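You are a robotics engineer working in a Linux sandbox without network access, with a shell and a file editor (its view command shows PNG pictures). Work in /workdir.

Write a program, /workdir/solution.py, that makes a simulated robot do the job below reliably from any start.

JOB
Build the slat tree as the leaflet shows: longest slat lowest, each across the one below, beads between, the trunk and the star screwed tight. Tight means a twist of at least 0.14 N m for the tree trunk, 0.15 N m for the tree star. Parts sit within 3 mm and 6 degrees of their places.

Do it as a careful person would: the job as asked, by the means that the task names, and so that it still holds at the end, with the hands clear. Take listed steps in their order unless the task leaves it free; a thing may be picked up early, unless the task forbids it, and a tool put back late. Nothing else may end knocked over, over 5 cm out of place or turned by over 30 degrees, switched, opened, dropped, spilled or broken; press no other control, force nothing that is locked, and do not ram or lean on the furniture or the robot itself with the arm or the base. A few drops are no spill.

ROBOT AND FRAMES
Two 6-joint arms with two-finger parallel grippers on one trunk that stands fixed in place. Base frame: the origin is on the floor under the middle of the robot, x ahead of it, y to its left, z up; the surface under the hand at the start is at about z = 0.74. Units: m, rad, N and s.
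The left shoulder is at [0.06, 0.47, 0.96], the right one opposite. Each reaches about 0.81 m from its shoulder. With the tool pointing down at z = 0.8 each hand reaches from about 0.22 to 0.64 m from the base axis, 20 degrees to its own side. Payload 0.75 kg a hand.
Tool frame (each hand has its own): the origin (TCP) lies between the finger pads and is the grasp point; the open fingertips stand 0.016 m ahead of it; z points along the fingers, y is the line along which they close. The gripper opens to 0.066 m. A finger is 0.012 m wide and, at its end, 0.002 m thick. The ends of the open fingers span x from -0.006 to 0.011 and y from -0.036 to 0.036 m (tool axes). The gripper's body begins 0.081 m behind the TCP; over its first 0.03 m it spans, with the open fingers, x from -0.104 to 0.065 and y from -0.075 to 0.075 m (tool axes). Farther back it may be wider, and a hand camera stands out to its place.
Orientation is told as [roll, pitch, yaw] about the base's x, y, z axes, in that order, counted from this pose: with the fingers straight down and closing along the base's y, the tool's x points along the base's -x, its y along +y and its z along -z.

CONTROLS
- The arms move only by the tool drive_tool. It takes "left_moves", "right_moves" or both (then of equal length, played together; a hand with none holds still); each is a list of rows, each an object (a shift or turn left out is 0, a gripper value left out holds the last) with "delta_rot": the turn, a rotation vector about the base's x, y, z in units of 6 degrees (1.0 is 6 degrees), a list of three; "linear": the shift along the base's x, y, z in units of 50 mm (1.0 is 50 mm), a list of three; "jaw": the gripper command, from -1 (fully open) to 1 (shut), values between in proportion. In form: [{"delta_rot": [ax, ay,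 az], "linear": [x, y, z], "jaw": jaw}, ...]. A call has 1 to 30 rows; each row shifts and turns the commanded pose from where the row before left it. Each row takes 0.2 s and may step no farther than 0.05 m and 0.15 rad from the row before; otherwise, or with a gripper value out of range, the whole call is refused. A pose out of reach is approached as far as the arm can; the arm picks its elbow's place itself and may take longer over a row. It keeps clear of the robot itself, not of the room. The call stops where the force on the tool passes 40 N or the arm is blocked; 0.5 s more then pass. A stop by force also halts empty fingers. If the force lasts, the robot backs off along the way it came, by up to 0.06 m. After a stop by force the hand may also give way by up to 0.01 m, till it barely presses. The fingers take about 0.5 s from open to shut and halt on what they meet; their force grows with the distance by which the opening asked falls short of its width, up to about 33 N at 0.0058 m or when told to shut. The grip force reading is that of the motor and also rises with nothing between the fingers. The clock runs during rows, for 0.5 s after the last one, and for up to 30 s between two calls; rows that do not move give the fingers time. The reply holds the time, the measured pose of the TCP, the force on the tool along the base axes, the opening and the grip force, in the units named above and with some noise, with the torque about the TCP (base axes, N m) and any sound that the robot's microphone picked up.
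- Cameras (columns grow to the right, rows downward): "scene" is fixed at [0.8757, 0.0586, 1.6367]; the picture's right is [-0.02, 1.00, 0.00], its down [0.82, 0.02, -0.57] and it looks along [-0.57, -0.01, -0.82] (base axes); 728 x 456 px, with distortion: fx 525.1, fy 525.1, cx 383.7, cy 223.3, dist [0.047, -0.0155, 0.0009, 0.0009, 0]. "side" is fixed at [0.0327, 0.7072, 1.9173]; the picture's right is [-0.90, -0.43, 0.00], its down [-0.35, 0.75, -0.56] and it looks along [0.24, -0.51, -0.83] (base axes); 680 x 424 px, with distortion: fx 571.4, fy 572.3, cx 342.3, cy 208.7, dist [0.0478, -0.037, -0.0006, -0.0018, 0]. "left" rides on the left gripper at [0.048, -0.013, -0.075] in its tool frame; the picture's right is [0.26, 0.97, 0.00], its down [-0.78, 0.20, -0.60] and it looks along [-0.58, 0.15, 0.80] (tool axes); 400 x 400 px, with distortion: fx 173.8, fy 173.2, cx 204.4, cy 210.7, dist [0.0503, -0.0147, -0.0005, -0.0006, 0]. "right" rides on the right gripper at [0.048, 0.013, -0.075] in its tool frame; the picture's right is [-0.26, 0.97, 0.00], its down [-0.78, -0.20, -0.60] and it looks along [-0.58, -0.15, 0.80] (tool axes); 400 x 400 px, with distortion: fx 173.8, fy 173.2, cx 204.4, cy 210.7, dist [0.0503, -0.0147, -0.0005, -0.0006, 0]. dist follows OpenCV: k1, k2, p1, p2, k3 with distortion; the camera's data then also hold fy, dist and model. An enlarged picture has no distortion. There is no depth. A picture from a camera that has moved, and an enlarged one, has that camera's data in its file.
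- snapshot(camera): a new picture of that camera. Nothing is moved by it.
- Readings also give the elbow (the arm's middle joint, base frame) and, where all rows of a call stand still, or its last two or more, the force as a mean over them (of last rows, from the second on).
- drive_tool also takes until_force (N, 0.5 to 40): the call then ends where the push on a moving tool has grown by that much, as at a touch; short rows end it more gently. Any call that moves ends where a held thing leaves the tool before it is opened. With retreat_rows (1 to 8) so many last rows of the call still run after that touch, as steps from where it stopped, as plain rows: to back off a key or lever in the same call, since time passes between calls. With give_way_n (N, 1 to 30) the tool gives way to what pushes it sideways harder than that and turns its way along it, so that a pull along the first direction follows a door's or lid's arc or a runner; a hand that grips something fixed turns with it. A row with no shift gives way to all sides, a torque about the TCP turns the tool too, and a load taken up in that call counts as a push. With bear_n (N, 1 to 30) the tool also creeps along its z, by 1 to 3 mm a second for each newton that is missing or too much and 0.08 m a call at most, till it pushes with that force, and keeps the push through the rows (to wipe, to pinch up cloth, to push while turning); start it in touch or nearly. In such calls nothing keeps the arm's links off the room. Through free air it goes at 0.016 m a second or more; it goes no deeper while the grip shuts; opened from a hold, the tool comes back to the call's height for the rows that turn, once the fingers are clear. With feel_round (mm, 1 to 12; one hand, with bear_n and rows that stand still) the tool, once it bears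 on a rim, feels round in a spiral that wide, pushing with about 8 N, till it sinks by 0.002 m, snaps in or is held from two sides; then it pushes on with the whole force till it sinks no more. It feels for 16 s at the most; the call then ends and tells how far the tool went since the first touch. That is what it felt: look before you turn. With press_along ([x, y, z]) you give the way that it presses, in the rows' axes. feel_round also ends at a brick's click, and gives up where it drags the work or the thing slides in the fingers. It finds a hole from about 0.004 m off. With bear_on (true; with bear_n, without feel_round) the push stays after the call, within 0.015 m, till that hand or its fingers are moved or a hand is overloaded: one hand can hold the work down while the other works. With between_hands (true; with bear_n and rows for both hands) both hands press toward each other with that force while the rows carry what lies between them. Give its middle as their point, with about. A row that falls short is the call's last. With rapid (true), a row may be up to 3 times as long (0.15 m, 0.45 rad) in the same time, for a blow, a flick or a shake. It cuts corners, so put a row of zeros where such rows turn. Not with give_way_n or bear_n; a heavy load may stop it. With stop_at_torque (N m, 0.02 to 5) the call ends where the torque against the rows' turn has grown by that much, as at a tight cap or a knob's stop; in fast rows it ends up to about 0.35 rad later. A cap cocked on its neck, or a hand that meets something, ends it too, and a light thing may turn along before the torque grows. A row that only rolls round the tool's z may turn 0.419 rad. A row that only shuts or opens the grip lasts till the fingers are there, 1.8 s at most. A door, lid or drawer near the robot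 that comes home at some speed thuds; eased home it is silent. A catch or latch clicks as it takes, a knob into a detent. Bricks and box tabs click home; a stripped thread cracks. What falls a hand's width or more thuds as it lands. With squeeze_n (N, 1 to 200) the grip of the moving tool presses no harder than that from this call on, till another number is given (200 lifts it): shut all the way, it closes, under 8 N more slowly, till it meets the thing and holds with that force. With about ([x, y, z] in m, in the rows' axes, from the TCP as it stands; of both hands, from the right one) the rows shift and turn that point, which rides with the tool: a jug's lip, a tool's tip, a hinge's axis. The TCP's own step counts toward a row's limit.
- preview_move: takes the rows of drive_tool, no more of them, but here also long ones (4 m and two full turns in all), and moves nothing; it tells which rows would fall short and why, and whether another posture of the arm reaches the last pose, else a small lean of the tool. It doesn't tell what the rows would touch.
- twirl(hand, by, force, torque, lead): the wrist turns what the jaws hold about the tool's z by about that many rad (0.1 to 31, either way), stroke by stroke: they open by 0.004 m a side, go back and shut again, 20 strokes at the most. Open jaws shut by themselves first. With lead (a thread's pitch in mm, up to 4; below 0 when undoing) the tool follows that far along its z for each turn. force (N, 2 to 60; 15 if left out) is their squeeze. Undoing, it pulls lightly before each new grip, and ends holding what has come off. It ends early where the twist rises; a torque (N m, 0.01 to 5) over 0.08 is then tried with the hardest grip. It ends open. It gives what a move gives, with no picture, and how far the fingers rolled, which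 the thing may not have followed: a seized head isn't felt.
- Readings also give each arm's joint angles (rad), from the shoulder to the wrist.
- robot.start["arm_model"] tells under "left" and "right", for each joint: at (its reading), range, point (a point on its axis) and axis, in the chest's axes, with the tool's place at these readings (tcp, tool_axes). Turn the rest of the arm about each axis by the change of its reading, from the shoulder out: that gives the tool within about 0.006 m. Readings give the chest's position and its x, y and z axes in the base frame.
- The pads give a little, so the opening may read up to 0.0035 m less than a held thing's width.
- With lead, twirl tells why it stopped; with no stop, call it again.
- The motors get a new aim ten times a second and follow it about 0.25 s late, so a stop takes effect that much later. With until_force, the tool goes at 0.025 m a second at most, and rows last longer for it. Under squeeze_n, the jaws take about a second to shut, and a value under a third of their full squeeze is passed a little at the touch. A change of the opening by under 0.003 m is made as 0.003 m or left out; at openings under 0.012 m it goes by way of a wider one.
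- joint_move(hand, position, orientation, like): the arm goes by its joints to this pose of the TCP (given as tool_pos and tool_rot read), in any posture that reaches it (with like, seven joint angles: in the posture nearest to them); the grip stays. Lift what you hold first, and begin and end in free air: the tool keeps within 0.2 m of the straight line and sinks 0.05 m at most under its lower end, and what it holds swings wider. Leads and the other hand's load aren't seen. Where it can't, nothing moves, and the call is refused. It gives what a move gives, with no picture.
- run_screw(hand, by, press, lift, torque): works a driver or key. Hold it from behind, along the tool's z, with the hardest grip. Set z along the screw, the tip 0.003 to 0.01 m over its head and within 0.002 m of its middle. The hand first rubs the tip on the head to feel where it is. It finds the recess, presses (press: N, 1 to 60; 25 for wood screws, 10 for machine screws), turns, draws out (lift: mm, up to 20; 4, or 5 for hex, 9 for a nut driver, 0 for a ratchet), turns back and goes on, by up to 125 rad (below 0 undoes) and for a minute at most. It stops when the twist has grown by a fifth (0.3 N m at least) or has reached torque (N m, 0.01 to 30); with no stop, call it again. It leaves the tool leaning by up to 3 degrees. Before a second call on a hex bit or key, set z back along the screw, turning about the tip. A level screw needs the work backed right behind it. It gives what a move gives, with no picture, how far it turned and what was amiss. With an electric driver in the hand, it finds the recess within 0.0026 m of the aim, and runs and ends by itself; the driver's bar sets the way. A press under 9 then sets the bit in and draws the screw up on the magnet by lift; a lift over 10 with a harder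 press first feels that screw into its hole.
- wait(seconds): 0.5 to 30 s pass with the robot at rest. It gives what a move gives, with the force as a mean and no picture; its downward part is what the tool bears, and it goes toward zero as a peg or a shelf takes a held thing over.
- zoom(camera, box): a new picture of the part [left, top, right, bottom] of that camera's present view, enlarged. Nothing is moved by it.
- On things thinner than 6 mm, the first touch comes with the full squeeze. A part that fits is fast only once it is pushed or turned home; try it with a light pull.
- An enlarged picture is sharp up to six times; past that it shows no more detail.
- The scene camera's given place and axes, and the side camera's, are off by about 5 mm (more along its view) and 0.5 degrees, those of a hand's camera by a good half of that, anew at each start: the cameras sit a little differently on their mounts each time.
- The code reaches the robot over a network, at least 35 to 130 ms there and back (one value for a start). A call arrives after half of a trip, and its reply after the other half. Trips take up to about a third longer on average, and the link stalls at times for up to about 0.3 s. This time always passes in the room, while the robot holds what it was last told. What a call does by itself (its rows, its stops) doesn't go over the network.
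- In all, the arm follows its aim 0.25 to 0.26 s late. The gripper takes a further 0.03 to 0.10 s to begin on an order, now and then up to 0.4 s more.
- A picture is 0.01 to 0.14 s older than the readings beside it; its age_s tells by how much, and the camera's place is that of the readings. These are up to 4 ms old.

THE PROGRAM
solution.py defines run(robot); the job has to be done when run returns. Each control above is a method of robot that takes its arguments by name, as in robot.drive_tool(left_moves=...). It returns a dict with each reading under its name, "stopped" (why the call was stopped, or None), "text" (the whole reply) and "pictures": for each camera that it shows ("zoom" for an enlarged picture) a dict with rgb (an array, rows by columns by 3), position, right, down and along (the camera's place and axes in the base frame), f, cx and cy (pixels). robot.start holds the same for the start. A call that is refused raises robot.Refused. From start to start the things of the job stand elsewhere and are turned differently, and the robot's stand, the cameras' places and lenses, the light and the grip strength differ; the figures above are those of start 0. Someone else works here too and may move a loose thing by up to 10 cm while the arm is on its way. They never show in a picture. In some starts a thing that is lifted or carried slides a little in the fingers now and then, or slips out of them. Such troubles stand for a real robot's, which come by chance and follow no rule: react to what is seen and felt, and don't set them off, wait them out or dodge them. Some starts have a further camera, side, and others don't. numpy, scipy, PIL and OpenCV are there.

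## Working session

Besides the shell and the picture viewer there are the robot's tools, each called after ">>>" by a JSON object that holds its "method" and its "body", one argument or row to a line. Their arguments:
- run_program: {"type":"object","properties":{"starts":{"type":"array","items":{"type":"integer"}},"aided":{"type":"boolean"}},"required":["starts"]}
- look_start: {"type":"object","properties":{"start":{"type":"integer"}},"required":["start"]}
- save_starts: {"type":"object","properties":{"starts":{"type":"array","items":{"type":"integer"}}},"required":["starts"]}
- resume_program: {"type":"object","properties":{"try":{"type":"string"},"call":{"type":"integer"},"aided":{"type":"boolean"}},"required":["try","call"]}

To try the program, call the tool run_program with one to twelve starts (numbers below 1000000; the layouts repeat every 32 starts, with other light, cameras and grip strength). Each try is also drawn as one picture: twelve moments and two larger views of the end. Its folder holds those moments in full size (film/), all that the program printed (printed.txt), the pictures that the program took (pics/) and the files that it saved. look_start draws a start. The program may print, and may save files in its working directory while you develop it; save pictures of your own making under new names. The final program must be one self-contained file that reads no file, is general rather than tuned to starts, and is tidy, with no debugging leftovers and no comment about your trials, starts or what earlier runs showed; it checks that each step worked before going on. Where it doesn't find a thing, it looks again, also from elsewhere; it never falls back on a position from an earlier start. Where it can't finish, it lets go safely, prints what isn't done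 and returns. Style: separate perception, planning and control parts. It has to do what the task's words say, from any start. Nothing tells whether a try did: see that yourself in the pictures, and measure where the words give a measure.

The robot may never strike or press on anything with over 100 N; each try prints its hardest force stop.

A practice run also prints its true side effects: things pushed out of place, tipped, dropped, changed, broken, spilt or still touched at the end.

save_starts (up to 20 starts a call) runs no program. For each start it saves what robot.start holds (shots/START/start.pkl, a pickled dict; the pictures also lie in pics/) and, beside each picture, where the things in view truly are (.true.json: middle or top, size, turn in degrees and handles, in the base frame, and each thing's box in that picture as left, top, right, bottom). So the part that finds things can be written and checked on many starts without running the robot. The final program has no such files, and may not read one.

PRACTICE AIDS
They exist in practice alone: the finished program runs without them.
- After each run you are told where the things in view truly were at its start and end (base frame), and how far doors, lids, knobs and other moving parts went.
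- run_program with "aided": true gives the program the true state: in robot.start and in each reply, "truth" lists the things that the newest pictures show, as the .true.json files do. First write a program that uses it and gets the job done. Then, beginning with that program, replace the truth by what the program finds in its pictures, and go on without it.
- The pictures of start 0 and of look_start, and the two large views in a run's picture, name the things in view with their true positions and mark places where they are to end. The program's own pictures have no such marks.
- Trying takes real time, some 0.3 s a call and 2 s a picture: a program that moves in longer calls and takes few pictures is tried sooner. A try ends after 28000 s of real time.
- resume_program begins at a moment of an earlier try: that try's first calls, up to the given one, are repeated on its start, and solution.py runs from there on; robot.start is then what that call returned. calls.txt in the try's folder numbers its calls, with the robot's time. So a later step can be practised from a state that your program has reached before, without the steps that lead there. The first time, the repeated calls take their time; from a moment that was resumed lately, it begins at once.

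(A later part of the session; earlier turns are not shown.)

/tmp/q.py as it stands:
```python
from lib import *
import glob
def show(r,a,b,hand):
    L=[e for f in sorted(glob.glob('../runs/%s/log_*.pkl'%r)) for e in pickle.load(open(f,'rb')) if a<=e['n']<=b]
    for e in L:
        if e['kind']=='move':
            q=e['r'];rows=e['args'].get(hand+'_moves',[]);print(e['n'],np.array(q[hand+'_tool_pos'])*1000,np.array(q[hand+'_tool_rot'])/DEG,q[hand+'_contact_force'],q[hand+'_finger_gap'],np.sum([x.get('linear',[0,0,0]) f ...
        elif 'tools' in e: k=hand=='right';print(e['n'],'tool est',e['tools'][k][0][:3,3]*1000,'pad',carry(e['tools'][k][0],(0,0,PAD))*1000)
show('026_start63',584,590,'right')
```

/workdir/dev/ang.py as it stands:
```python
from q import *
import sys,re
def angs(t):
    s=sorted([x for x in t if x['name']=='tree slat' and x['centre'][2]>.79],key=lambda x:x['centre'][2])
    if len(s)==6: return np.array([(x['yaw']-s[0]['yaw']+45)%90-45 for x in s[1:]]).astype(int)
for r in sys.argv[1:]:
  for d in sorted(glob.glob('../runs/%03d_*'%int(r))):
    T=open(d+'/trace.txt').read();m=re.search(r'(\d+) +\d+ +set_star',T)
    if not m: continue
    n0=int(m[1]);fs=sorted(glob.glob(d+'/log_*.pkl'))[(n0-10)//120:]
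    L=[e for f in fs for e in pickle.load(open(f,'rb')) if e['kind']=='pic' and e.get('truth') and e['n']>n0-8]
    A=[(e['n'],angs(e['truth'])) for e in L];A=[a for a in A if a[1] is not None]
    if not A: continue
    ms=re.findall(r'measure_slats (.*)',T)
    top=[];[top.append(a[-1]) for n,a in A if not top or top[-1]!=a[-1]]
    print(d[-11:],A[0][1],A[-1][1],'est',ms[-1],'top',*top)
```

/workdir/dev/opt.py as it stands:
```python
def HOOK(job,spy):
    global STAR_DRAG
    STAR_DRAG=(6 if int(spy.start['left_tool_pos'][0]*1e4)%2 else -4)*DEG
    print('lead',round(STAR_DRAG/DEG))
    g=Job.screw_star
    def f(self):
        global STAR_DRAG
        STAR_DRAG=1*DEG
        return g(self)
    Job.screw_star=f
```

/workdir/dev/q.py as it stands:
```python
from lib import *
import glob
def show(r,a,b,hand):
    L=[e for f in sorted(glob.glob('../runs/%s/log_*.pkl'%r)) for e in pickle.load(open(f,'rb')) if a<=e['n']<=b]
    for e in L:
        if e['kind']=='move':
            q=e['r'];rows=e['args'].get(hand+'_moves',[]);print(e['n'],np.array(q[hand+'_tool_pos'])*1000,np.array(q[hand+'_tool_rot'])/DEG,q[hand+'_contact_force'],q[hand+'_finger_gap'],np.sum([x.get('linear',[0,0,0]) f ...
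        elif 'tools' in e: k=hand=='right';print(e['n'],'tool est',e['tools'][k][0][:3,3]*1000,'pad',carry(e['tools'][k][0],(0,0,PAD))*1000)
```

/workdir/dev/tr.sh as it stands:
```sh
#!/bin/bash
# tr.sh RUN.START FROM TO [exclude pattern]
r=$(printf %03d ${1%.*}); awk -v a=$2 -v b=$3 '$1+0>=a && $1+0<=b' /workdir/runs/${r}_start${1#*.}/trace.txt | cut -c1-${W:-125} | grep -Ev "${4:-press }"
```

>>> {"method": "run_program", "body": {
  "starts": [170,171,172,173,174,175,176,177,178,179,180,181],
  "aided": true
}}

```text
start 170: the program ran to its end; ended at 1504 s after 959 calls; force stops 0; side effects: none; picture: runs/038_start170/film.png
truly, at the start (base frame, m): cast stone base middle [0.563, 0.094, 0.758], turned 129.0 degrees; tree slat middle [0.476, 0.279, 0.745], turned -92.0 degrees; barrel bead middle [0.349, 0.026, 0.747], turned -180.0 degrees; tree slat middle [0.637, 0.3, 0.745], turned -92.0 degrees; barrel bead middle [0.471, -0.051, 0.747], turned -38.0 degrees; tree slat middle [0.351, 0.227, 0.745], turned -89.0 degrees; barrel bead middle [0.466, -0.097, 0.747], turned -165.0 degrees; tree slat middle [0.594, 0.247, 0.745], turned -91.0 degrees; barrel bead middle [0.386, -0.084, 0.747], turned -169.0 degrees; tree slat middle [0.418, 0.227, 0.745], turned -98.0 degrees; barrel bead middle [0.356, -0.224, 0.747], turned 35.0 degrees; tree slat middle [0.539, 0.26, 0.745], turned -74.0 degrees; tree trunk middle [0.545, -0.048, 0.838], turned -168.0 degrees; tree star middle [0.562, -0.127, 0.781], turned -78.0 degrees; trunk holder middle [0.554, -0.088, 0.748], turned -78.0 degrees; ring quarter middle [0.376, -0.335, 0.749], turned -92.0 degrees
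truly, at the end (base frame, m): cast stone base middle [0.371, -0.068, 0.758], turned 89.0 degrees; tree slat middle [0.371, -0.068, 0.805], turned 147.0 degrees; barrel bead middle [0.371, -0.068, 0.921], turned 177.0 degrees; tree slat middle [0.371, -0.068, 0.831], turned -123.0 degrees; barrel bead middle [0.371, -0.068, 0.895], turned -62.0 degrees; tree slat middle [0.371, -0.068, 0.856], turned 147.0 degrees; barrel bead middle [0.37, -0.068, 0.818], turned 178.0 degrees; tree slat middle [0.371, -0.068, 0.882], turned -123.0 degrees; barrel bead middle [0.371, -0.068, 0.869], turned -155.0 degrees; tree slat middle [0.371, -0.068, 0.908], turned 145.0 degrees; barrel bead middle [0.371, -0.068, 0.844], turned 13.0 degrees; tree slat middle [0.371, -0.068, 0.934], turned -123.0 degrees; tree trunk middle [0.371, -0.068, 0.858], turned -168.0 degrees; tree star middle [0.371, -0.068, 0.973], turned 138.0 degrees; ring quarter middle [0.376, -0.335, 0.749], turned -92.0 degrees; ring quarter middle [0.481, -0.335, 0.749], turned -88.0 degrees
lead 6
The tree is built.
calls 959 sim 1502 real 2421 cpu 135

start 171: the program ran to its end; ended at 1456 s after 889 calls; force stops 0; side effects: none; picture: runs/038_start171/film.png
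truly, at the start (base frame, m): cast stone base middle [0.392, -0.035, 0.758], turned -121.0 degrees; tree slat middle [0.416, 0.15, 0.745], turned -89.0 degrees; barrel bead middle [0.393, -0.131, 0.747], turned 177.0 degrees; tree slat middle [0.588, 0.188, 0.745], turned -100.0 degrees; barrel bead middle [0.393, -0.183, 0.747], turned -165.0 degrees; tree slat middle [0.268, 0.096, 0.745], turned -89.0 degrees; barrel bead middle [0.297, -0.269, 0.747], turned -176.0 degrees; tree slat middle [0.522, 0.104, 0.745], turned -88.0 degrees; barrel bead middle [0.344, -0.2, 0.747], turned -3.0 degrees; tree slat middle [0.355, 0.096, 0.745], turned -80.0 degrees; barrel bead middle [0.36, -0.32, 0.747], turned 41.0 degrees; tree slat middle [0.47, 0.12, 0.745], turned -75.0 degrees; tree trunk middle [0.513, -0.197, 0.838], turned 170.0 degrees; tree star middle [0.5, -0.276, 0.781], turned -100.0 degrees; trunk holder middle [0.507, -0.237, 0.748], turned -100.0 degrees
truly, at the end (base frame, m): cast stone base middle [0.327, -0.052, 0.758], turned -133.0 degrees; tree slat middle [0.327, -0.053, 0.805], turned 127.0 degrees; barrel bead middle [0.328, -0.052, 0.818], turned 172.0 degrees; tree slat middle [0.328, -0.053, 0.831], turned -143.0 degrees; barrel bead middle [0.328, -0.052, 0.844], turned -164.0 degrees; tree slat middle [0.328, -0.052, 0.857], turned -55.0 degrees; barrel bead middle [0.327, -0.053, 0.895], turned -179.0 degrees; tree slat middle [0.327, -0.052, 0.882], turned -144.0 degrees; barrel bead middle [0.327, -0.053, 0.869], turned 0.0 degrees; tree slat middle [0.327, -0.052, 0.908], turned -54.0 degrees; barrel bead middle [0.327, -0.052, 0.921], turned 67.0 degrees; tree slat middle [0.328, -0.052, 0.934], turned -144.0 degrees; tree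 trunk middle [0.327, -0.052, 0.858], turned -173.0 degrees; tree star middle [0.327, -0.052, 0.973], turned -32.0 degrees; ring quarter middle [0.326, -0.485, 0.749], turned -92.0 degrees; trunk holder middle [0.506, -0.237, 0.748], turned -100.0 degrees
lead -4
The tree is built.
calls 889 sim 1453 real 2330 cpu 119

start 172: the program ran to its end; ended at 1504 s after 939 calls; force stops 0; side effects: none; picture: runs/038_start172/film.png
truly, at the start (base frame, m): cast stone base middle [0.401, 0.001, 0.758], turned 18.0 degrees; tree slat middle [0.469, 0.202, 0.745], turned -86.0 degrees; barrel bead middle [0.401, -0.154, 0.747], turned -156.0 degrees; tree slat middle [0.636, 0.201, 0.745], turned -86.0 degrees; barrel bead middle [0.442, -0.113, 0.747], turned -179.0 degrees; tree slat middle [0.316, 0.177, 0.745], turned -86.0 degrees; barrel bead middle [0.516, -0.087, 0.747], turned 180.0 degrees; tree slat middle [0.572, 0.206, 0.745], turned -87.0 degrees; barrel bead middle [0.48, -0.165, 0.747], turned 169.0 degrees; tree slat middle [0.367, 0.142, 0.745], turned -95.0 degrees; barrel bead middle [0.351, -0.16, 0.747], turned -52.0 degrees; tree slat middle [0.521, 0.216, 0.745], turned -88.0 degrees; tree trunk middle [0.555, -0.165, 0.838], turned -146.0 degrees; tree star middle [0.599, -0.231, 0.781], turned -56.0 degrees; trunk holder middle [0.577, -0.198, 0.748], turned -56.0 degrees; ring quarter middle [0.376, -0.435, 0.749], turned -92.0 degrees
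truly, at the end (base frame, m): cast stone base middle [0.335, -0.042, 0.758], turned 12.0 degrees; tree slat middle [0.335, -0.041, 0.805], turned 147.0 degrees; barrel bead middle [0.336, -0.041, 0.844], turned -168.0 degrees; tree slat middle [0.335, -0.041, 0.831], turned -124.0 degrees; barrel bead middle [0.335, -0.041, 0.921], turned 172.0 degrees; tree slat middle [0.336, -0.041, 0.857], turned 146.0 degrees; barrel bead middle [0.335, -0.041, 0.869], turned -173.0 degrees; tree slat middle [0.336, -0.041, 0.882], turned -123.0 degrees; barrel bead middle [0.335, -0.041, 0.895], turned -167.0 degrees; tree slat middle [0.335, -0.041, 0.908], turned -34.0 degrees; barrel bead middle [0.335, -0.041, 0.818], turned -35.0 degrees; tree slat middle [0.335, -0.041, 0.934], turned -121.0 degrees; tree trunk middle [0.335, -0.042, 0.858], turned -119.0 degrees; tree star middle [0.335, -0.042, 0.973], turned -20.0 degrees; ring quarter middle [0.376, -0.435, 0.749], turned -92.0 degrees
lead 6
To thread bead 2: the bead is not where it was
To thread bead 2: the bead was out of reach
To thread bead 5: the bead was out of reach
To thread bead 5: the bead was out of reach
To thread bead 5: the bead was out of reach
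To thread bead 5: the bead was out of reach
The tree is built.
calls 939 sim 1501 real 2445 cpu 151

start 173: the program ran to its end; ended at 1572 s after 991 calls; force stops 0; side effects: none; picture: runs/038_start173/film.png
truly, at the start (base frame, m): cast stone base middle [0.474, 0.051, 0.758], turned -71.0 degrees; tree slat middle [0.42, 0.272, 0.745], turned -83.0 degrees; barrel bead middle [0.283, -0.042, 0.747], turned -137.0 degrees; tree slat middle [0.603, 0.198, 0.745], turned -92.0 degrees; barrel bead middle [0.484, -0.083, 0.747], turned -163.0 degrees; tree slat middle [0.288, 0.151, 0.745], turned -76.0 degrees; barrel bead middle [0.432, -0.078, 0.747], turned -142.0 degrees; tree slat middle [0.536, 0.266, 0.745], turned -71.0 degrees; barrel bead middle [0.395, -0.168, 0.747], turned -150.0 degrees; tree slat middle [0.356, 0.204, 0.745], turned -99.0 degrees; barrel bead middle [0.324, -0.27, 0.747], turned 170.0 degrees; tree slat middle [0.473, 0.25, 0.745], turned -94.0 degrees; tree trunk middle [0.553, -0.073, 0.838], turned 177.0 degrees; tree star middle [0.549, -0.153, 0.781], turned -93.0 degrees; trunk holder middle [0.551, -0.113, 0.748], turned -93.0 degrees; ring quarter middle [0.326, -0.385, 0.749], turned -92.0 degrees
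truly, at the end (base frame, m): cast stone base middle [0.314, -0.076, 0.758], turned -104.0 degrees; tree slat middle [0.314, -0.076, 0.805], turned 139.0 degrees; barrel bead middle [0.314, -0.076, 0.895], turned 173.0 degrees; tree slat middle [0.314, -0.076, 0.831], turned -130.0 degrees; barrel bead middle [0.314, -0.076, 0.844], turned -153.0 degrees; tree slat middle [0.314, -0.076, 0.856], turned 139.0 degrees; barrel bead middle [0.314, -0.076, 0.921], turned -173.0 degrees; tree slat middle [0.314, -0.076, 0.882], turned -131.0 degrees; barrel bead middle [0.314, -0.076, 0.818], turned 178.0 degrees; tree slat middle [0.314, -0.076, 0.908], turned 136.0 degrees; barrel bead middle [0.314, -0.076, 0.869], turned -154.0 degrees; tree slat middle [0.314, -0.076, 0.934], turned 47.0 degrees; tree trunk middle [0.314, -0.076, 0.858], turned 179.0 degrees; tree star middle [0.314, -0.076, 0.973], turned -25.0 degrees; ring quarter middle [0.326, -0.385, 0.749], turned -92.0 degrees; ring quarter middle [0.431, -0.385, 0.749], turned -88.0 degrees
lead -4
To set the base within reach: the bead is not where it was
The tree is built.
calls 991 sim 1569 real 2474 cpu 151

start 174: the program ran to its end; ended at 1579 s after 995 calls; force stops 0; side effects: none; picture: runs/038_start174/film.png
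truly, at the start (base frame, m): cast stone base middle [0.429, -0.038, 0.758], turned 8.0 degrees; tree slat middle [0.373, 0.153, 0.745], turned -89.0 degrees; barrel bead middle [0.277, -0.132, 0.747], turned 165.0 degrees; tree slat middle [0.537, 0.184, 0.745], turned -97.0 degrees; barrel bead middle [0.385, -0.243, 0.747], turned -161.0 degrees; tree slat middle [0.237, 0.094, 0.745], turned -99.0 degrees; barrel bead middle [0.317, -0.289, 0.747], turned -178.0 degrees; tree slat middle [0.47, 0.154, 0.745], turned -89.0 degrees; barrel bead middle [0.382, -0.199, 0.747], turned 170.0 degrees; tree slat middle [0.315, 0.093, 0.745], turned -103.0 degrees; barrel bead middle [0.333, -0.377, 0.747], turned -158.0 degrees; tree slat middle [0.424, 0.102, 0.745], turned -92.0 degrees; tree trunk middle [0.455, -0.242, 0.838], turned 176.0 degrees; tree star middle [0.449, -0.322, 0.781], turned -94.0 degrees; trunk holder middle [0.452, -0.282, 0.748], turned -94.0 degrees; ring quarter middle [0.381, -0.485, 0.749], turned -88.0 degrees
truly, at the end (base frame, m): cast stone base middle [0.326, -0.047, 0.758], turned -4.0 degrees; tree slat middle [0.326, -0.047, 0.805], turned 132.0 degrees; barrel bead middle [0.326, -0.047, 0.818], turned 165.0 degrees; tree slat middle [0.326, -0.047, 0.831], turned -138.0 degrees; barrel bead middle [0.326, -0.047, 0.869], turned -162.0 degrees; tree slat middle [0.326, -0.047, 0.856], turned -49.0 degrees; barrel bead middle [0.326, -0.047, 0.895], turned -159.0 degrees; tree slat middle [0.326, -0.047, 0.882], turned -138.0 degrees; barrel bead middle [0.326, -0.047, 0.844], turned 173.0 degrees; tree slat middle [0.326, -0.047, 0.908], turned -49.0 degrees; barrel bead middle [0.326, -0.047, 0.921], turned -110.0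 degrees; tree slat middle [0.326, -0.047, 0.934], turned -136.0 degrees; tree trunk middle [0.326, -0.047, 0.858], turned -34.0 degrees; tree star middle [0.326, -0.047, 0.973], turned -20.0 degrees; trunk holder middle [0.452, -0.283, 0.748], turned -94.0 degrees; ring quarter middle [0.276, -0.485, 0.749], turned -92.0 degrees
lead 6
To thread slat 2: the slat is not where it was
The tree is built.
calls 995 sim 1576 real 2495 cpu 151

start 175: the program ran to its end; ended at 1634 s after 1038 calls; force stops 0; side effects: none; picture: runs/038_start175/film.png
truly, at the start (base frame, m): cast stone base middle [0.59, 0.116, 0.758], turned 90.0 degrees; tree slat middle [0.465, 0.294, 0.745], turned -86.0 degrees; barrel bead middle [0.355, -0.02, 0.747], turned 145.0 degrees; tree slat middle [0.651, 0.287, 0.745], turned -104.0 degrees; barrel bead middle [0.602, -0.004, 0.747], turned -173.0 degrees; tree slat middle [0.346, 0.342, 0.745], turned -104.0 degrees; barrel bead middle [0.438, -0.055, 0.747], turned -172.0 degrees; tree slat middle [0.579, 0.316, 0.745], turned -105.0 degrees; barrel bead middle [0.366, -0.141, 0.747], turned 157.0 degrees; tree slat middle [0.408, 0.19, 0.745], turned -100.0 degrees; barrel bead middle [0.449, -0.207, 0.747], turned -137.0 degrees; tree slat middle [0.517, 0.278, 0.745], turned -90.0 degrees; tree trunk middle [0.54, -0.126, 0.838], turned 176.0 degrees; tree star middle [0.535, -0.206, 0.781], turned -94.0 degrees; ring quarter middle [0.376, -0.335, 0.749], turned -92.0 degrees; trunk holder middle [0.537, -0.166, 0.748], turned -94.0 degrees
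truly, at the end (base frame, m): cast stone base middle [0.353, -0.057, 0.758], turned 64.0 degrees; tree slat middle [0.352, -0.058, 0.805], turned 138.0 degrees; barrel bead middle [0.353, -0.057, 0.895], turned -167.0 degrees; tree slat middle [0.353, -0.057, 0.831], turned -131.0 degrees; barrel bead middle [0.352, -0.057, 0.844], turned 154.0 degrees; tree slat middle [0.353, -0.057, 0.857], turned 138.0 degrees; barrel bead middle [0.353, -0.057, 0.869], turned -131.0 degrees; tree slat middle [0.352, -0.057, 0.882], turned -132.0 degrees; barrel bead middle [0.353, -0.057, 0.921], turned 151.0 degrees; tree slat middle [0.353, -0.057, 0.908], turned 138.0 degrees; barrel bead middle [0.352, -0.057, 0.818], turned -149.0 degrees; tree slat middle [0.353, -0.057, 0.934], turned 45.0 degrees; tree trunk middle [0.353, -0.057, 0.858], turned -168.0 degrees; tree star middle [0.353, -0.057, 0.973], turned -33.0 degrees; ring quarter middle [0.376, -0.335, 0.749], turned -92.0 degrees; ring quarter middle [0.481, -0.336, 0.749], turned -88.0 degrees
lead 6
To set the base within reach: the base slipped out of the left hand
The tree is built.
calls 1038 sim 1630 real 2594 cpu 151

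start 176: the program ran to its end; ended at 1497 s after 952 calls; force stops 0; side effects: none; picture: runs/038_start176/film.png
truly, at the start (base frame, m): cast stone base middle [0.477, 0.081, 0.758], turned 84.0 degrees; tree slat middle [0.421, 0.245, 0.745], turned -94.0 degrees; barrel bead middle [0.372, -0.046, 0.747], turned -90.0 degrees; tree slat middle [0.576, 0.252, 0.745], turned -86.0 degrees; barrel bead middle [0.414, -0.048, 0.747], turned -37.0 degrees; tree slat middle [0.303, 0.253, 0.745], turned 91.0 degrees; barrel bead middle [0.321, -0.131, 0.747], turned 171.0 degrees; tree slat middle [0.52, 0.297, 0.745], turned -85.0 degrees; barrel bead middle [0.362, -0.142, 0.747], turned 167.0 degrees; tree slat middle [0.364, 0.262, 0.745], turned -77.0 degrees; barrel bead middle [0.429, -0.28, 0.747], turned 160.0 degrees; tree slat middle [0.495, 0.188, 0.745], turned -79.0 degrees; tree trunk middle [0.528, -0.069, 0.838], turned 157.0 degrees; tree star middle [0.497, -0.143, 0.781], turned -113.0 degrees; trunk holder middle [0.513, -0.106, 0.748], turned -113.0 degrees; ring quarter middle [0.326, -0.385, 0.749], turned -92.0 degrees
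truly, at the end (base frame, m): cast stone base middle [0.324, -0.044, 0.758], turned 60.0 degrees; tree slat middle [0.324, -0.044, 0.805], turned 140.0 degrees; barrel bead middle [0.324, -0.044, 0.895], turned -85.0 degrees; tree slat middle [0.325, -0.044, 0.831], turned -131.0 degrees; barrel bead middle [0.324, -0.044, 0.869], turned 28.0 degrees; tree slat middle [0.325, -0.044, 0.857], turned -42.0 degrees; barrel bead middle [0.324, -0.044, 0.921], turned -149.0 degrees; tree slat middle [0.324, -0.044, 0.882], turned 48.0 degrees; barrel bead middle [0.325, -0.044, 0.818], turned -112.0 degrees; tree slat middle [0.324, -0.044, 0.908], turned 137.0 degrees; barrel bead middle [0.324, -0.044, 0.844], turned 161.0 degrees; tree slat middle [0.324, -0.044, 0.934], turned -133.0 degrees; tree trunk middle [0.324, -0.044, 0.858], turned 166.0 degrees; tree star middle [0.324, -0.044, 0.973], turned -23.0 degrees; ring quarter middle [0.326, -0.385, 0.749], turned -92.0 degrees; ring quarter middle [0.431, -0.385, 0.749], turned -88.0 degrees
lead -4
The tree is built.
calls 952 sim 1495 real 2434 cpu 134

start 177: the program ran to its end; ended at 1566 s after 961 calls; force stops 0; side effects: none; picture: runs/038_start177/film.png
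truly, at the start (base frame, m): cast stone base middle [0.456, -0.017, 0.758], turned 115.0 degrees; tree slat middle [0.364, 0.211, 0.745], turned -87.0 degrees; barrel bead middle [0.249, -0.023, 0.747], turned 170.0 degrees; tree slat middle [0.551, 0.158, 0.745], turned -82.0 degrees; barrel bead middle [0.251, -0.112, 0.747], turned -175.0 degrees; tree slat middle [0.247, 0.161, 0.745], turned -105.0 degrees; barrel bead middle [0.291, -0.164, 0.747], turned 160.0 degrees; tree slat middle [0.472, 0.194, 0.745], turned -87.0 degrees; barrel bead middle [0.29, -0.243, 0.747], turned 162.0 degrees; tree slat middle [0.312, 0.174, 0.745], turned -84.0 degrees; barrel bead middle [0.343, -0.184, 0.747], turned -166.0 degrees; tree slat middle [0.421, 0.205, 0.745], turned -88.0 degrees; tree trunk middle [0.449, -0.193, 0.838], turned -168.0 degrees; tree star middle [0.465, -0.272, 0.781], turned -78.0 degrees; trunk holder middle [0.457, -0.232, 0.748], turned -78.0 degrees; ring quarter middle [0.276, -0.435, 0.749], turned -92.0 degrees
truly, at the end (base frame, m): cast stone base middle [0.328, -0.042, 0.758], turned 116.0 degrees; tree slat middle [0.327, -0.043, 0.805], turned 135.0 degrees; barrel bead middle [0.327, -0.043, 0.895], turned 155.0 degrees; tree slat middle [0.328, -0.042, 0.831], turned -136.0 degrees; barrel bead middle [0.328, -0.043, 0.921], turned -150.0 degrees; tree slat middle [0.328, -0.043, 0.857], turned -47.0 degrees; barrel bead middle [0.327, -0.042, 0.818], turned 132.0 degrees; tree slat middle [0.327, -0.043, 0.882], turned 42.0 degrees; barrel bead middle [0.328, -0.043, 0.869], turned 165.0 degrees; tree slat middle [0.327, -0.043, 0.908], turned 132.0 degrees; barrel bead middle [0.328, -0.043, 0.844], turned -170.0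 degrees; tree slat middle [0.327, -0.043, 0.934], turned 42.0 degrees; tree trunk middle [0.328, -0.042, 0.858], turned -11.0 degrees; tree star middle [0.328, -0.042, 0.973], turned -23.0 degrees; ring quarter middle [0.381, -0.435, 0.749], turned -88.0 degrees; ring quarter middle [0.276, -0.435, 0.749], turned -92.0 degrees
lead 6
The tree is built.
calls 961 sim 1562 real 2478 cpu 128

start 178: the program ran to its end; ended at 1650 s after 983 calls; force stops 0; side effects: none; picture: runs/038_start178/film.png
truly, at the start (base frame, m): cast stone base middle [0.388, 0.093, 0.758], turned -126.0 degrees; tree slat middle [0.361, 0.311, 0.745], turned -93.0 degrees; barrel bead middle [0.249, 0.027, 0.747], turned -145.0 degrees; tree slat middle [0.548, 0.197, 0.745], turned -108.0 degrees; barrel bead middle [0.353, -0.104, 0.747], turned -160.0 degrees; tree slat middle [0.24, 0.316, 0.745], turned -89.0 degrees; barrel bead middle [0.235, -0.09, 0.747], turned -58.0 degrees; tree slat middle [0.483, 0.317, 0.745], turned -91.0 degrees; barrel bead middle [0.474, -0.199, 0.747], turned 139.0 degrees; tree slat middle [0.286, 0.325, 0.745], turned -89.0 degrees; barrel bead middle [0.217, -0.157, 0.747], turned -149.0 degrees; tree slat middle [0.43, 0.285, 0.745], turned -112.0 degrees; tree trunk middle [0.497, -0.034, 0.838], turned -160.0 degrees; tree star middle [0.525, -0.109, 0.781], turned -70.0 degrees; trunk holder middle [0.511, -0.071, 0.748], turned -70.0 degrees; ring quarter middle [0.381, -0.335, 0.749], turned -88.0 degrees
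truly, at the end (base frame, m): cast stone base middle [0.319, -0.034, 0.758], turned -151.0 degrees; tree slat middle [0.319, -0.034, 0.805], turned 131.0 degrees; barrel bead middle [0.319, -0.034, 0.895], turned 7.0 degrees; tree slat middle [0.319, -0.034, 0.831], turned -141.0 degrees; barrel bead middle [0.319, -0.034, 0.869], turned -165.0 degrees; tree slat middle [0.319, -0.034, 0.857], turned 128.0 degrees; barrel bead middle [0.319, -0.034, 0.921], turned -73.0 degrees; tree slat middle [0.319, -0.034, 0.882], turned 40.0 degrees; barrel bead middle [0.319, -0.034, 0.844], turned 159.0 degrees; tree slat middle [0.319, -0.034, 0.908], turned 128.0 degrees; barrel bead middle [0.319, -0.034, 0.818], turned 147.0 degrees; tree slat middle [0.319, -0.034, 0.934], turned 39.0 degrees; tree trunk middle [0.319, -0.034, 0.858], turned -142.0 degrees; tree star middle [0.319, -0.034, 0.973], turned 155.0 degrees; ring quarter middle [0.276, -0.335, 0.749], turned -92.0 degrees; ring quarter middle [0.381, -0.335, 0.749], turned -88.0 degrees
lead -4
To put the star on: the star is not where it was
The tree is built.
calls 983 sim 1647 real 2637 cpu 141

start 179: the program ran to its end; ended at 1460 s after 898 calls; force stops 0; side effects: none; picture: runs/038_start179/film.png
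truly, at the start (base frame, m): cast stone base middle [0.357, -0.018, 0.758], turned -49.0 degrees; tree slat middle [0.366, 0.179, 0.745], turned -94.0 degrees; barrel bead middle [0.221, -0.077, 0.747], turned -161.0 degrees; tree slat middle [0.549, 0.13, 0.745], turned -88.0 degrees; barrel bead middle [0.288, -0.121, 0.747], turned 62.0 degrees; tree slat middle [0.255, 0.235, 0.745], turned -97.0 degrees; barrel bead middle [0.322, -0.233, 0.747], turned 144.0 degrees; tree slat middle [0.48, 0.17, 0.745], turned -93.0 degrees; barrel bead middle [0.433, -0.152, 0.747], turned -178.0 degrees; tree slat middle [0.314, 0.193, 0.745], turned -97.0 degrees; barrel bead middle [0.392, -0.242, 0.747], turned -155.0 degrees; tree slat middle [0.43, 0.188, 0.745], turned -89.0 degrees; tree trunk middle [0.54, -0.215, 0.838], turned 161.0 degrees; tree star middle [0.514, -0.291, 0.781], turned -109.0 degrees; trunk holder middle [0.527, -0.253, 0.748], turned -109.0 degrees; ring quarter middle [0.381, -0.435, 0.749], turned -88.0 degrees
truly, at the end (base frame, m): cast stone base middle [0.332, -0.046, 0.758], turned -58.0 degrees; tree slat middle [0.332, -0.046, 0.805], turned 139.0 degrees; barrel bead middle [0.332, -0.045, 0.895], turned -110.0 degrees; tree slat middle [0.332, -0.045, 0.831], turned -134.0 degrees; barrel bead middle [0.332, -0.045, 0.921], turned -61.0 degrees; tree slat middle [0.332, -0.045, 0.857], turned -44.0 degrees; barrel bead middle [0.333, -0.045, 0.844], turned 145.0 degrees; tree slat middle [0.332, -0.045, 0.882], turned -134.0 degrees; barrel bead middle [0.332, -0.046, 0.818], turned 164.0 degrees; tree slat middle [0.331, -0.045, 0.908], turned 135.0 degrees; barrel bead middle [0.332, -0.045, 0.87], turned -108.0 degrees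; tree slat middle [0.332, -0.044, 0.934], turned 46.0 degrees; tree trunk middle [0.332, -0.046, 0.858], turned -174.0 degrees; tree star middle [0.332, -0.046, 0.973], turned -21.0 degrees; ring quarter middle [0.381, -0.435, 0.749], turned -88.0 degrees; ring quarter middle [0.276, -0.435, 0.749], turned -92.0 degrees
lead -4
The tree is built.
calls 898 sim 1456 real 2350 cpu 129

start 180: the program ran to its end; ended at 1486 s after 910 calls; force stops 0; side effects: none; picture: runs/038_start180/film.png
truly, at the start (base frame, m): cast stone base middle [0.478, -0.031, 0.758], turned 12.0 degrees; tree slat middle [0.411, 0.172, 0.745], turned -93.0 degrees; barrel bead middle [0.28, -0.087, 0.747], turned 143.0 degrees; tree slat middle [0.58, 0.183, 0.745], turned -92.0 degrees; barrel bead middle [0.426, -0.169, 0.747], turned -179.0 degrees; tree slat middle [0.288, 0.132, 0.745], turned -70.0 degrees; barrel bead middle [0.382, -0.095, 0.747], turned -142.0 degrees; tree slat middle [0.507, 0.225, 0.745], turned -87.0 degrees; barrel bead middle [0.298, -0.161, 0.747], turned -164.0 degrees; tree slat middle [0.359, 0.129, 0.745], turned -85.0 degrees; barrel bead middle [0.316, -0.311, 0.747], turned -89.0 degrees; tree slat middle [0.46, 0.215, 0.745], turned 84.0 degrees; tree trunk middle [0.499, -0.169, 0.838], turned -154.0 degrees; tree star middle [0.534, -0.241, 0.781], turned -64.0 degrees; trunk holder middle [0.517, -0.205, 0.748], turned -64.0 degrees; ring quarter middle [0.326, -0.435, 0.749], turned -92.0 degrees
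truly, at the end (base frame, m): cast stone base middle [0.333, -0.041, 0.758], turned 23.0 degrees; tree slat middle [0.333, -0.041, 0.805], turned 128.0 degrees; barrel bead middle [0.333, -0.041, 0.921], turned 110.0 degrees; tree slat middle [0.333, -0.041, 0.831], turned -143.0 degrees; barrel bead middle [0.333, -0.041, 0.844], turned -158.0 degrees; tree slat middle [0.333, -0.041, 0.857], turned -52.0 degrees; barrel bead middle [0.333, -0.041, 0.895], turned -70.0 degrees; tree slat middle [0.333, -0.041, 0.882], turned 37.0 degrees; barrel bead middle [0.333, -0.041, 0.818], turned -179.0 degrees; tree slat middle [0.333, -0.041, 0.908], turned -55.0 degrees; barrel bead middle [0.333, -0.041, 0.869], turned -68.0 degrees; tree slat middle [0.333, -0.041, 0.934], turned -145.0 degrees; tree trunk middle [0.333, -0.041, 0.858], turned -135.0 degrees; tree star middle [0.333, -0.041, 0.973], turned -39.0 degrees; ring quarter middle [0.326, -0.435, 0.749], turned -92.0 degrees
lead -4
The tree is built.
calls 910 sim 1483 real 2341 cpu 118

start 181: the program ran to its end; ended at 1452 s after 905 calls; force stops 0; side effects: none; picture: runs/038_start181/film.png
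truly, at the start (base frame, m): cast stone base middle [0.417, -0.035, 0.758], turned 29.0 degrees; tree slat middle [0.358, 0.198, 0.745], turned -89.0 degrees; barrel bead middle [0.325, -0.047, 0.747], turned 171.0 degrees; tree slat middle [0.533, 0.141, 0.745], turned -90.0 degrees; barrel bead middle [0.406, -0.135, 0.747], turned -167.0 degrees; tree slat middle [0.256, 0.249, 0.745], turned -99.0 degrees; barrel bead middle [0.342, -0.171, 0.747], turned 155.0 degrees; tree slat middle [0.475, 0.234, 0.745], turned -81.0 degrees; barrel bead middle [0.284, -0.191, 0.747], turned -162.0 degrees; tree slat middle [0.298, 0.086, 0.745], turned -106.0 degrees; barrel bead middle [0.348, -0.271, 0.747], turned -176.0 degrees; tree slat middle [0.442, 0.083, 0.745], turned -90.0 degrees; tree trunk middle [0.442, -0.221, 0.838], turned -150.0 degrees; tree star middle [0.482, -0.291, 0.781], turned -60.0 degrees; trunk holder middle [0.462, -0.256, 0.748], turned -60.0 degrees; ring quarter middle [0.276, -0.435, 0.749], turned -92.0 degrees
truly, at the end (base frame, m): cast stone base middle [0.337, -0.044, 0.758], turned 37.0 degrees; tree slat middle [0.337, -0.044, 0.805], turned 141.0 degrees; barrel bead middle [0.336, -0.044, 0.921], turned 75.0 degrees; tree slat middle [0.336, -0.045, 0.831], turned -130.0 degrees; barrel bead middle [0.336, -0.044, 0.895], turned -153.0 degrees; tree slat middle [0.337, -0.045, 0.857], turned -39.0 degrees; barrel bead middle [0.337, -0.044, 0.818], turned 84.0 degrees; tree slat middle [0.336, -0.044, 0.882], turned 50.0 degrees; barrel bead middle [0.336, -0.045, 0.844], turned -177.0 degrees; tree slat middle [0.336, -0.044, 0.908], turned -41.0 degrees; barrel bead middle [0.336, -0.044, 0.869], turned -153.0 degrees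; tree slat middle [0.336, -0.044, 0.934], turned -131.0 degrees; tree trunk middle [0.337, -0.044, 0.858], turned 11.0 degrees; tree star middle [0.337, -0.044, 0.973], turned 149.0 degrees; ring quarter middle [0.276, -0.435, 0.749], turned -92.0 degrees; ring quarter middle [0.381, -0.435, 0.749], turned -88.0 degrees
lead -4
The tree is built.
calls 905 sim 1449 real 2246 cpu 125
```

```bash
cd /workdir; : > dev/opt.py; cd dev; python ang.py 38 | sed 's/est.*top/top/' | cut -c1-110; cd ..; grep -E "SETBACK|draw|pick G|put_aside|recover" runs/038_start172/trace.txt | cut -c1-130; echo; n=$(grep -m1 "SETBACK the star" runs/038_start178/trace.txt | awk '{print $1}'); W=150 dev/tr.sh 38.178 $((n-22)) $((n+22))
```

```text
38_start170 [ 0  0  1 -1  4] [ 0  0  0 -2  0] top 4 1 0 3 2 0
38_start171 [ 0 -2 -1 -1 -4] [ 0 -2 -1 -1 -1] top -4 -3 -4 1 2 1 -1
38_start172 [1 2 3 2 6] [-1 -1  0 -1  2] top 6 7 6 5 4 3 4 3 2
38_start173 [ 1  0  0 -2 -4] [ 1  0  0 -3 -2] top -4 -3 -4 0 -1 -2
38_start174 [0 0 1 0 7] [ 0 -1  0 -1  2] top 7 4 5 4 2
38_start175 [1 0 0 1 7] [ 1  0  0  0 -3] top 7 6 -1 -2 -1 -2 -3
38_start176 [-1 -1 -1 -1 -4] [-1 -2 -2 -3 -3] top -4 -5 -1 -3
38_start177 [-1 -3 -3 -3  5] [-1 -2 -3 -3 -3] top 5 6 0 -3
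38_start178 [-1 -3 -1 -2 -6] [-2 -3 -1 -3 -2] top -6 -5 1 0 1 -2
38_start179 [ 0 -1  0  0 -4] [-3 -3 -3 -4 -3] top -4 -3 -5 -6 -1 0 -1 0 -3
38_start180 [ 0  0  1 -1 -4] [-1  0 -1 -3 -3] top -4 -5 0 -3
38_start181 [ 0  1  0  0 -5] [-1  0 -1 -2 -2] top -5 -6 1 0 -2
  29    60   pick G(left base lean15 off0 c0.13)
  56    99   pick G(right trunk lean25 off0 c0.22)
 190   332   pick G(left slat190 lean25 off0 c0.22)
 233   412   pick G(right bead lean0 off0 c0.00)
 277   480   pick G(left slat165 lean35 off0 c0.31)
 319   549   pick G(right bead lean0 off0 c0.00)
 323   555    SETBACK the bead is not where it was
 323   555  recover 1
 337   567   SETBACK the bead was out of reach
 337   567  recover 2
 350   587   pick G(right bead lean0 off0 c0.00)
 394   656   pick G(left slat140 lean25 off0 c0.22)
 433   725   pick G(right bead lean15 off0 c0.13)
 475   787   pick G(left slat115 lean35 off0 c0.31)
 532   869   pick G(right bead lean0 off0 c0.00)
 575   935   pick G(left slat90 lean25 off0 c0.22)
 610   982   SETBACK the bead was out of reach
 610   982  recover 1
 624   991   SETBACK the bead was out of reach
 624   991  recover 2
 636   991   SETBACK the bead was out of reach
 636   991  recover 3
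 648   991   SETBACK the bead was out of reach
 648   991  recover 4
 661  1026   pick G(left bead lean43 off0 c0.38)
 697  1080   pick G(left slat65 lean25 off0 c0.22)
 763  1176   pick G(right star lean0 off0 c2.09)

 763  1246    line_up (True, '[-1.   0.4 -2.7]')
 768  1250    . lez 0.1mm 0.0deg sl9 0.3s
 768  1250    . riz 0.2mm 0.1deg sl6 sl8 be8 tr9 0.2s
 768  1250    enter (True, '[-0.2  1.1 -6.2]')
 774  1259   . riz 0.2mm 0.0deg sl7 sl9 sl9 BE5 be7 tr9 0.4s
 774  1259     again ri be8(18)
 774  1259     REFIT bead 0.5mm 1.3deg
 775  1259   . le 0.4mm 0.1deg ba7 sl9 sl9 sl9 sl9 0.2s
 775  1259  check_slats
 779  1259   . lez 0.5mm 0.1deg ba8 sl9 sl9 sl9 sl9 tr9 0.3s
 779  1259   . riz 0.2mm 0.0deg ba9 sl8 sl9 sl8 sl9 sl7 sl8 be5? be7 be6 be8 tr6 be8 0.9s
 779  1259   . scz 0.1mm 0.0deg ba9 sl9 sl9 sl9 sl9 sl9 sl9 be9 be9 be9 be9 tr8 be9 0.5s
 779  1259   . siz 0.2mm 0.0deg ho7 ba8 sl9 sl9 sl9 sl9 sl9 sl9 ST5 tr9 0.8s
 779  1259   measure_slats [ 1.2  1.9 -0.8  1.5  0.9]
 779  1259  set_star
 781  1272   pick G(right star lean0 off0 c2.09)
 784  1280    . ri 0.2mm 0.1deg ho9 ST5 0.2s
 784  1280      again ri st6(15)
 785  1280    . riz 0.1mm 0.1deg ho9 ST4 0.2s
 785  1280      again ri ST4(-28)
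 785  1280    . ri 0.1mm 0.0deg ho9 ST5 0.2s
 785  1280    SETBACK the star is not where it was
 785  1280  recover 1
 785  1280   look_again
 787  1289    locate_tree
 789  1289     . scz 0.1mm 0.0deg ho9 ba8 sl9 sl9 sl9 sl9 sl9 sl9 be8 be9 tr8 st9 0.4s
 789  1289     . siz 0.1mm 0.0deg ho9 ba8 sl9 sl9 sl9 sl9 sl9 sl9 st7 0.3s
 789  1289     . scz 0.1mm 0.0deg ho9 ba8 sl9 sl9 sl9 sl9 sl9 sl9 be9 tr8 st9 0.3s
 789  1289     . siz 0.1mm 0.0deg ho9 ba8 sl9 sl9 sl9 sl9 sl9 sl9 st8 0.3s
 789  1289    inspect_top
 795  1289    . sc 0.0mm 0.0deg ho9 ba9 sl9 sl7 sl8 sl9 sl9 sl9 tr9 st8 0.4s
 795  1289    . si 0.0mm 0.0deg ho9 ba8 sl9 sl9 sl9 sl9 sl9 st8 0.3s
 796  1289    . scz 0.1mm 0.0deg ho9 ba8 sl9 sl9 sl9 sl9 sl9 sl9 be9 tr7 st9 0.4s
 797  1289    . scz 0.2mm 0.0deg ho8 ba9 sl9 sl9 sl9 sl9 sl9 be9 tr7 st9 0.4s
 798  1289    . scz 0.1mm 0.0deg ho8 ba9 sl9 sl9 tr8 st9 0.2s
 799  1289    . scz 0.0mm 0.0deg ho6 ba9 sl9 sl9 tr9 0.1s
 799  1289    = holder(3,4) base(3,4) slat165(3,3) slat115(3,3) slat65(3,3) slat190(3,3) slat90(3,3) slat140(3,3) bead(3,4) bead(3,4) bead(3,4) bead(3
 799  1289  set_star
 800  1302   pick G(right star lean0 off0 c2.09)
 803  1308    . ri 0.3mm 0.1deg ho9 st7 0.1s
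 805  1311    . ri 0.3mm 0.0deg ho9 st7 0.2s
```

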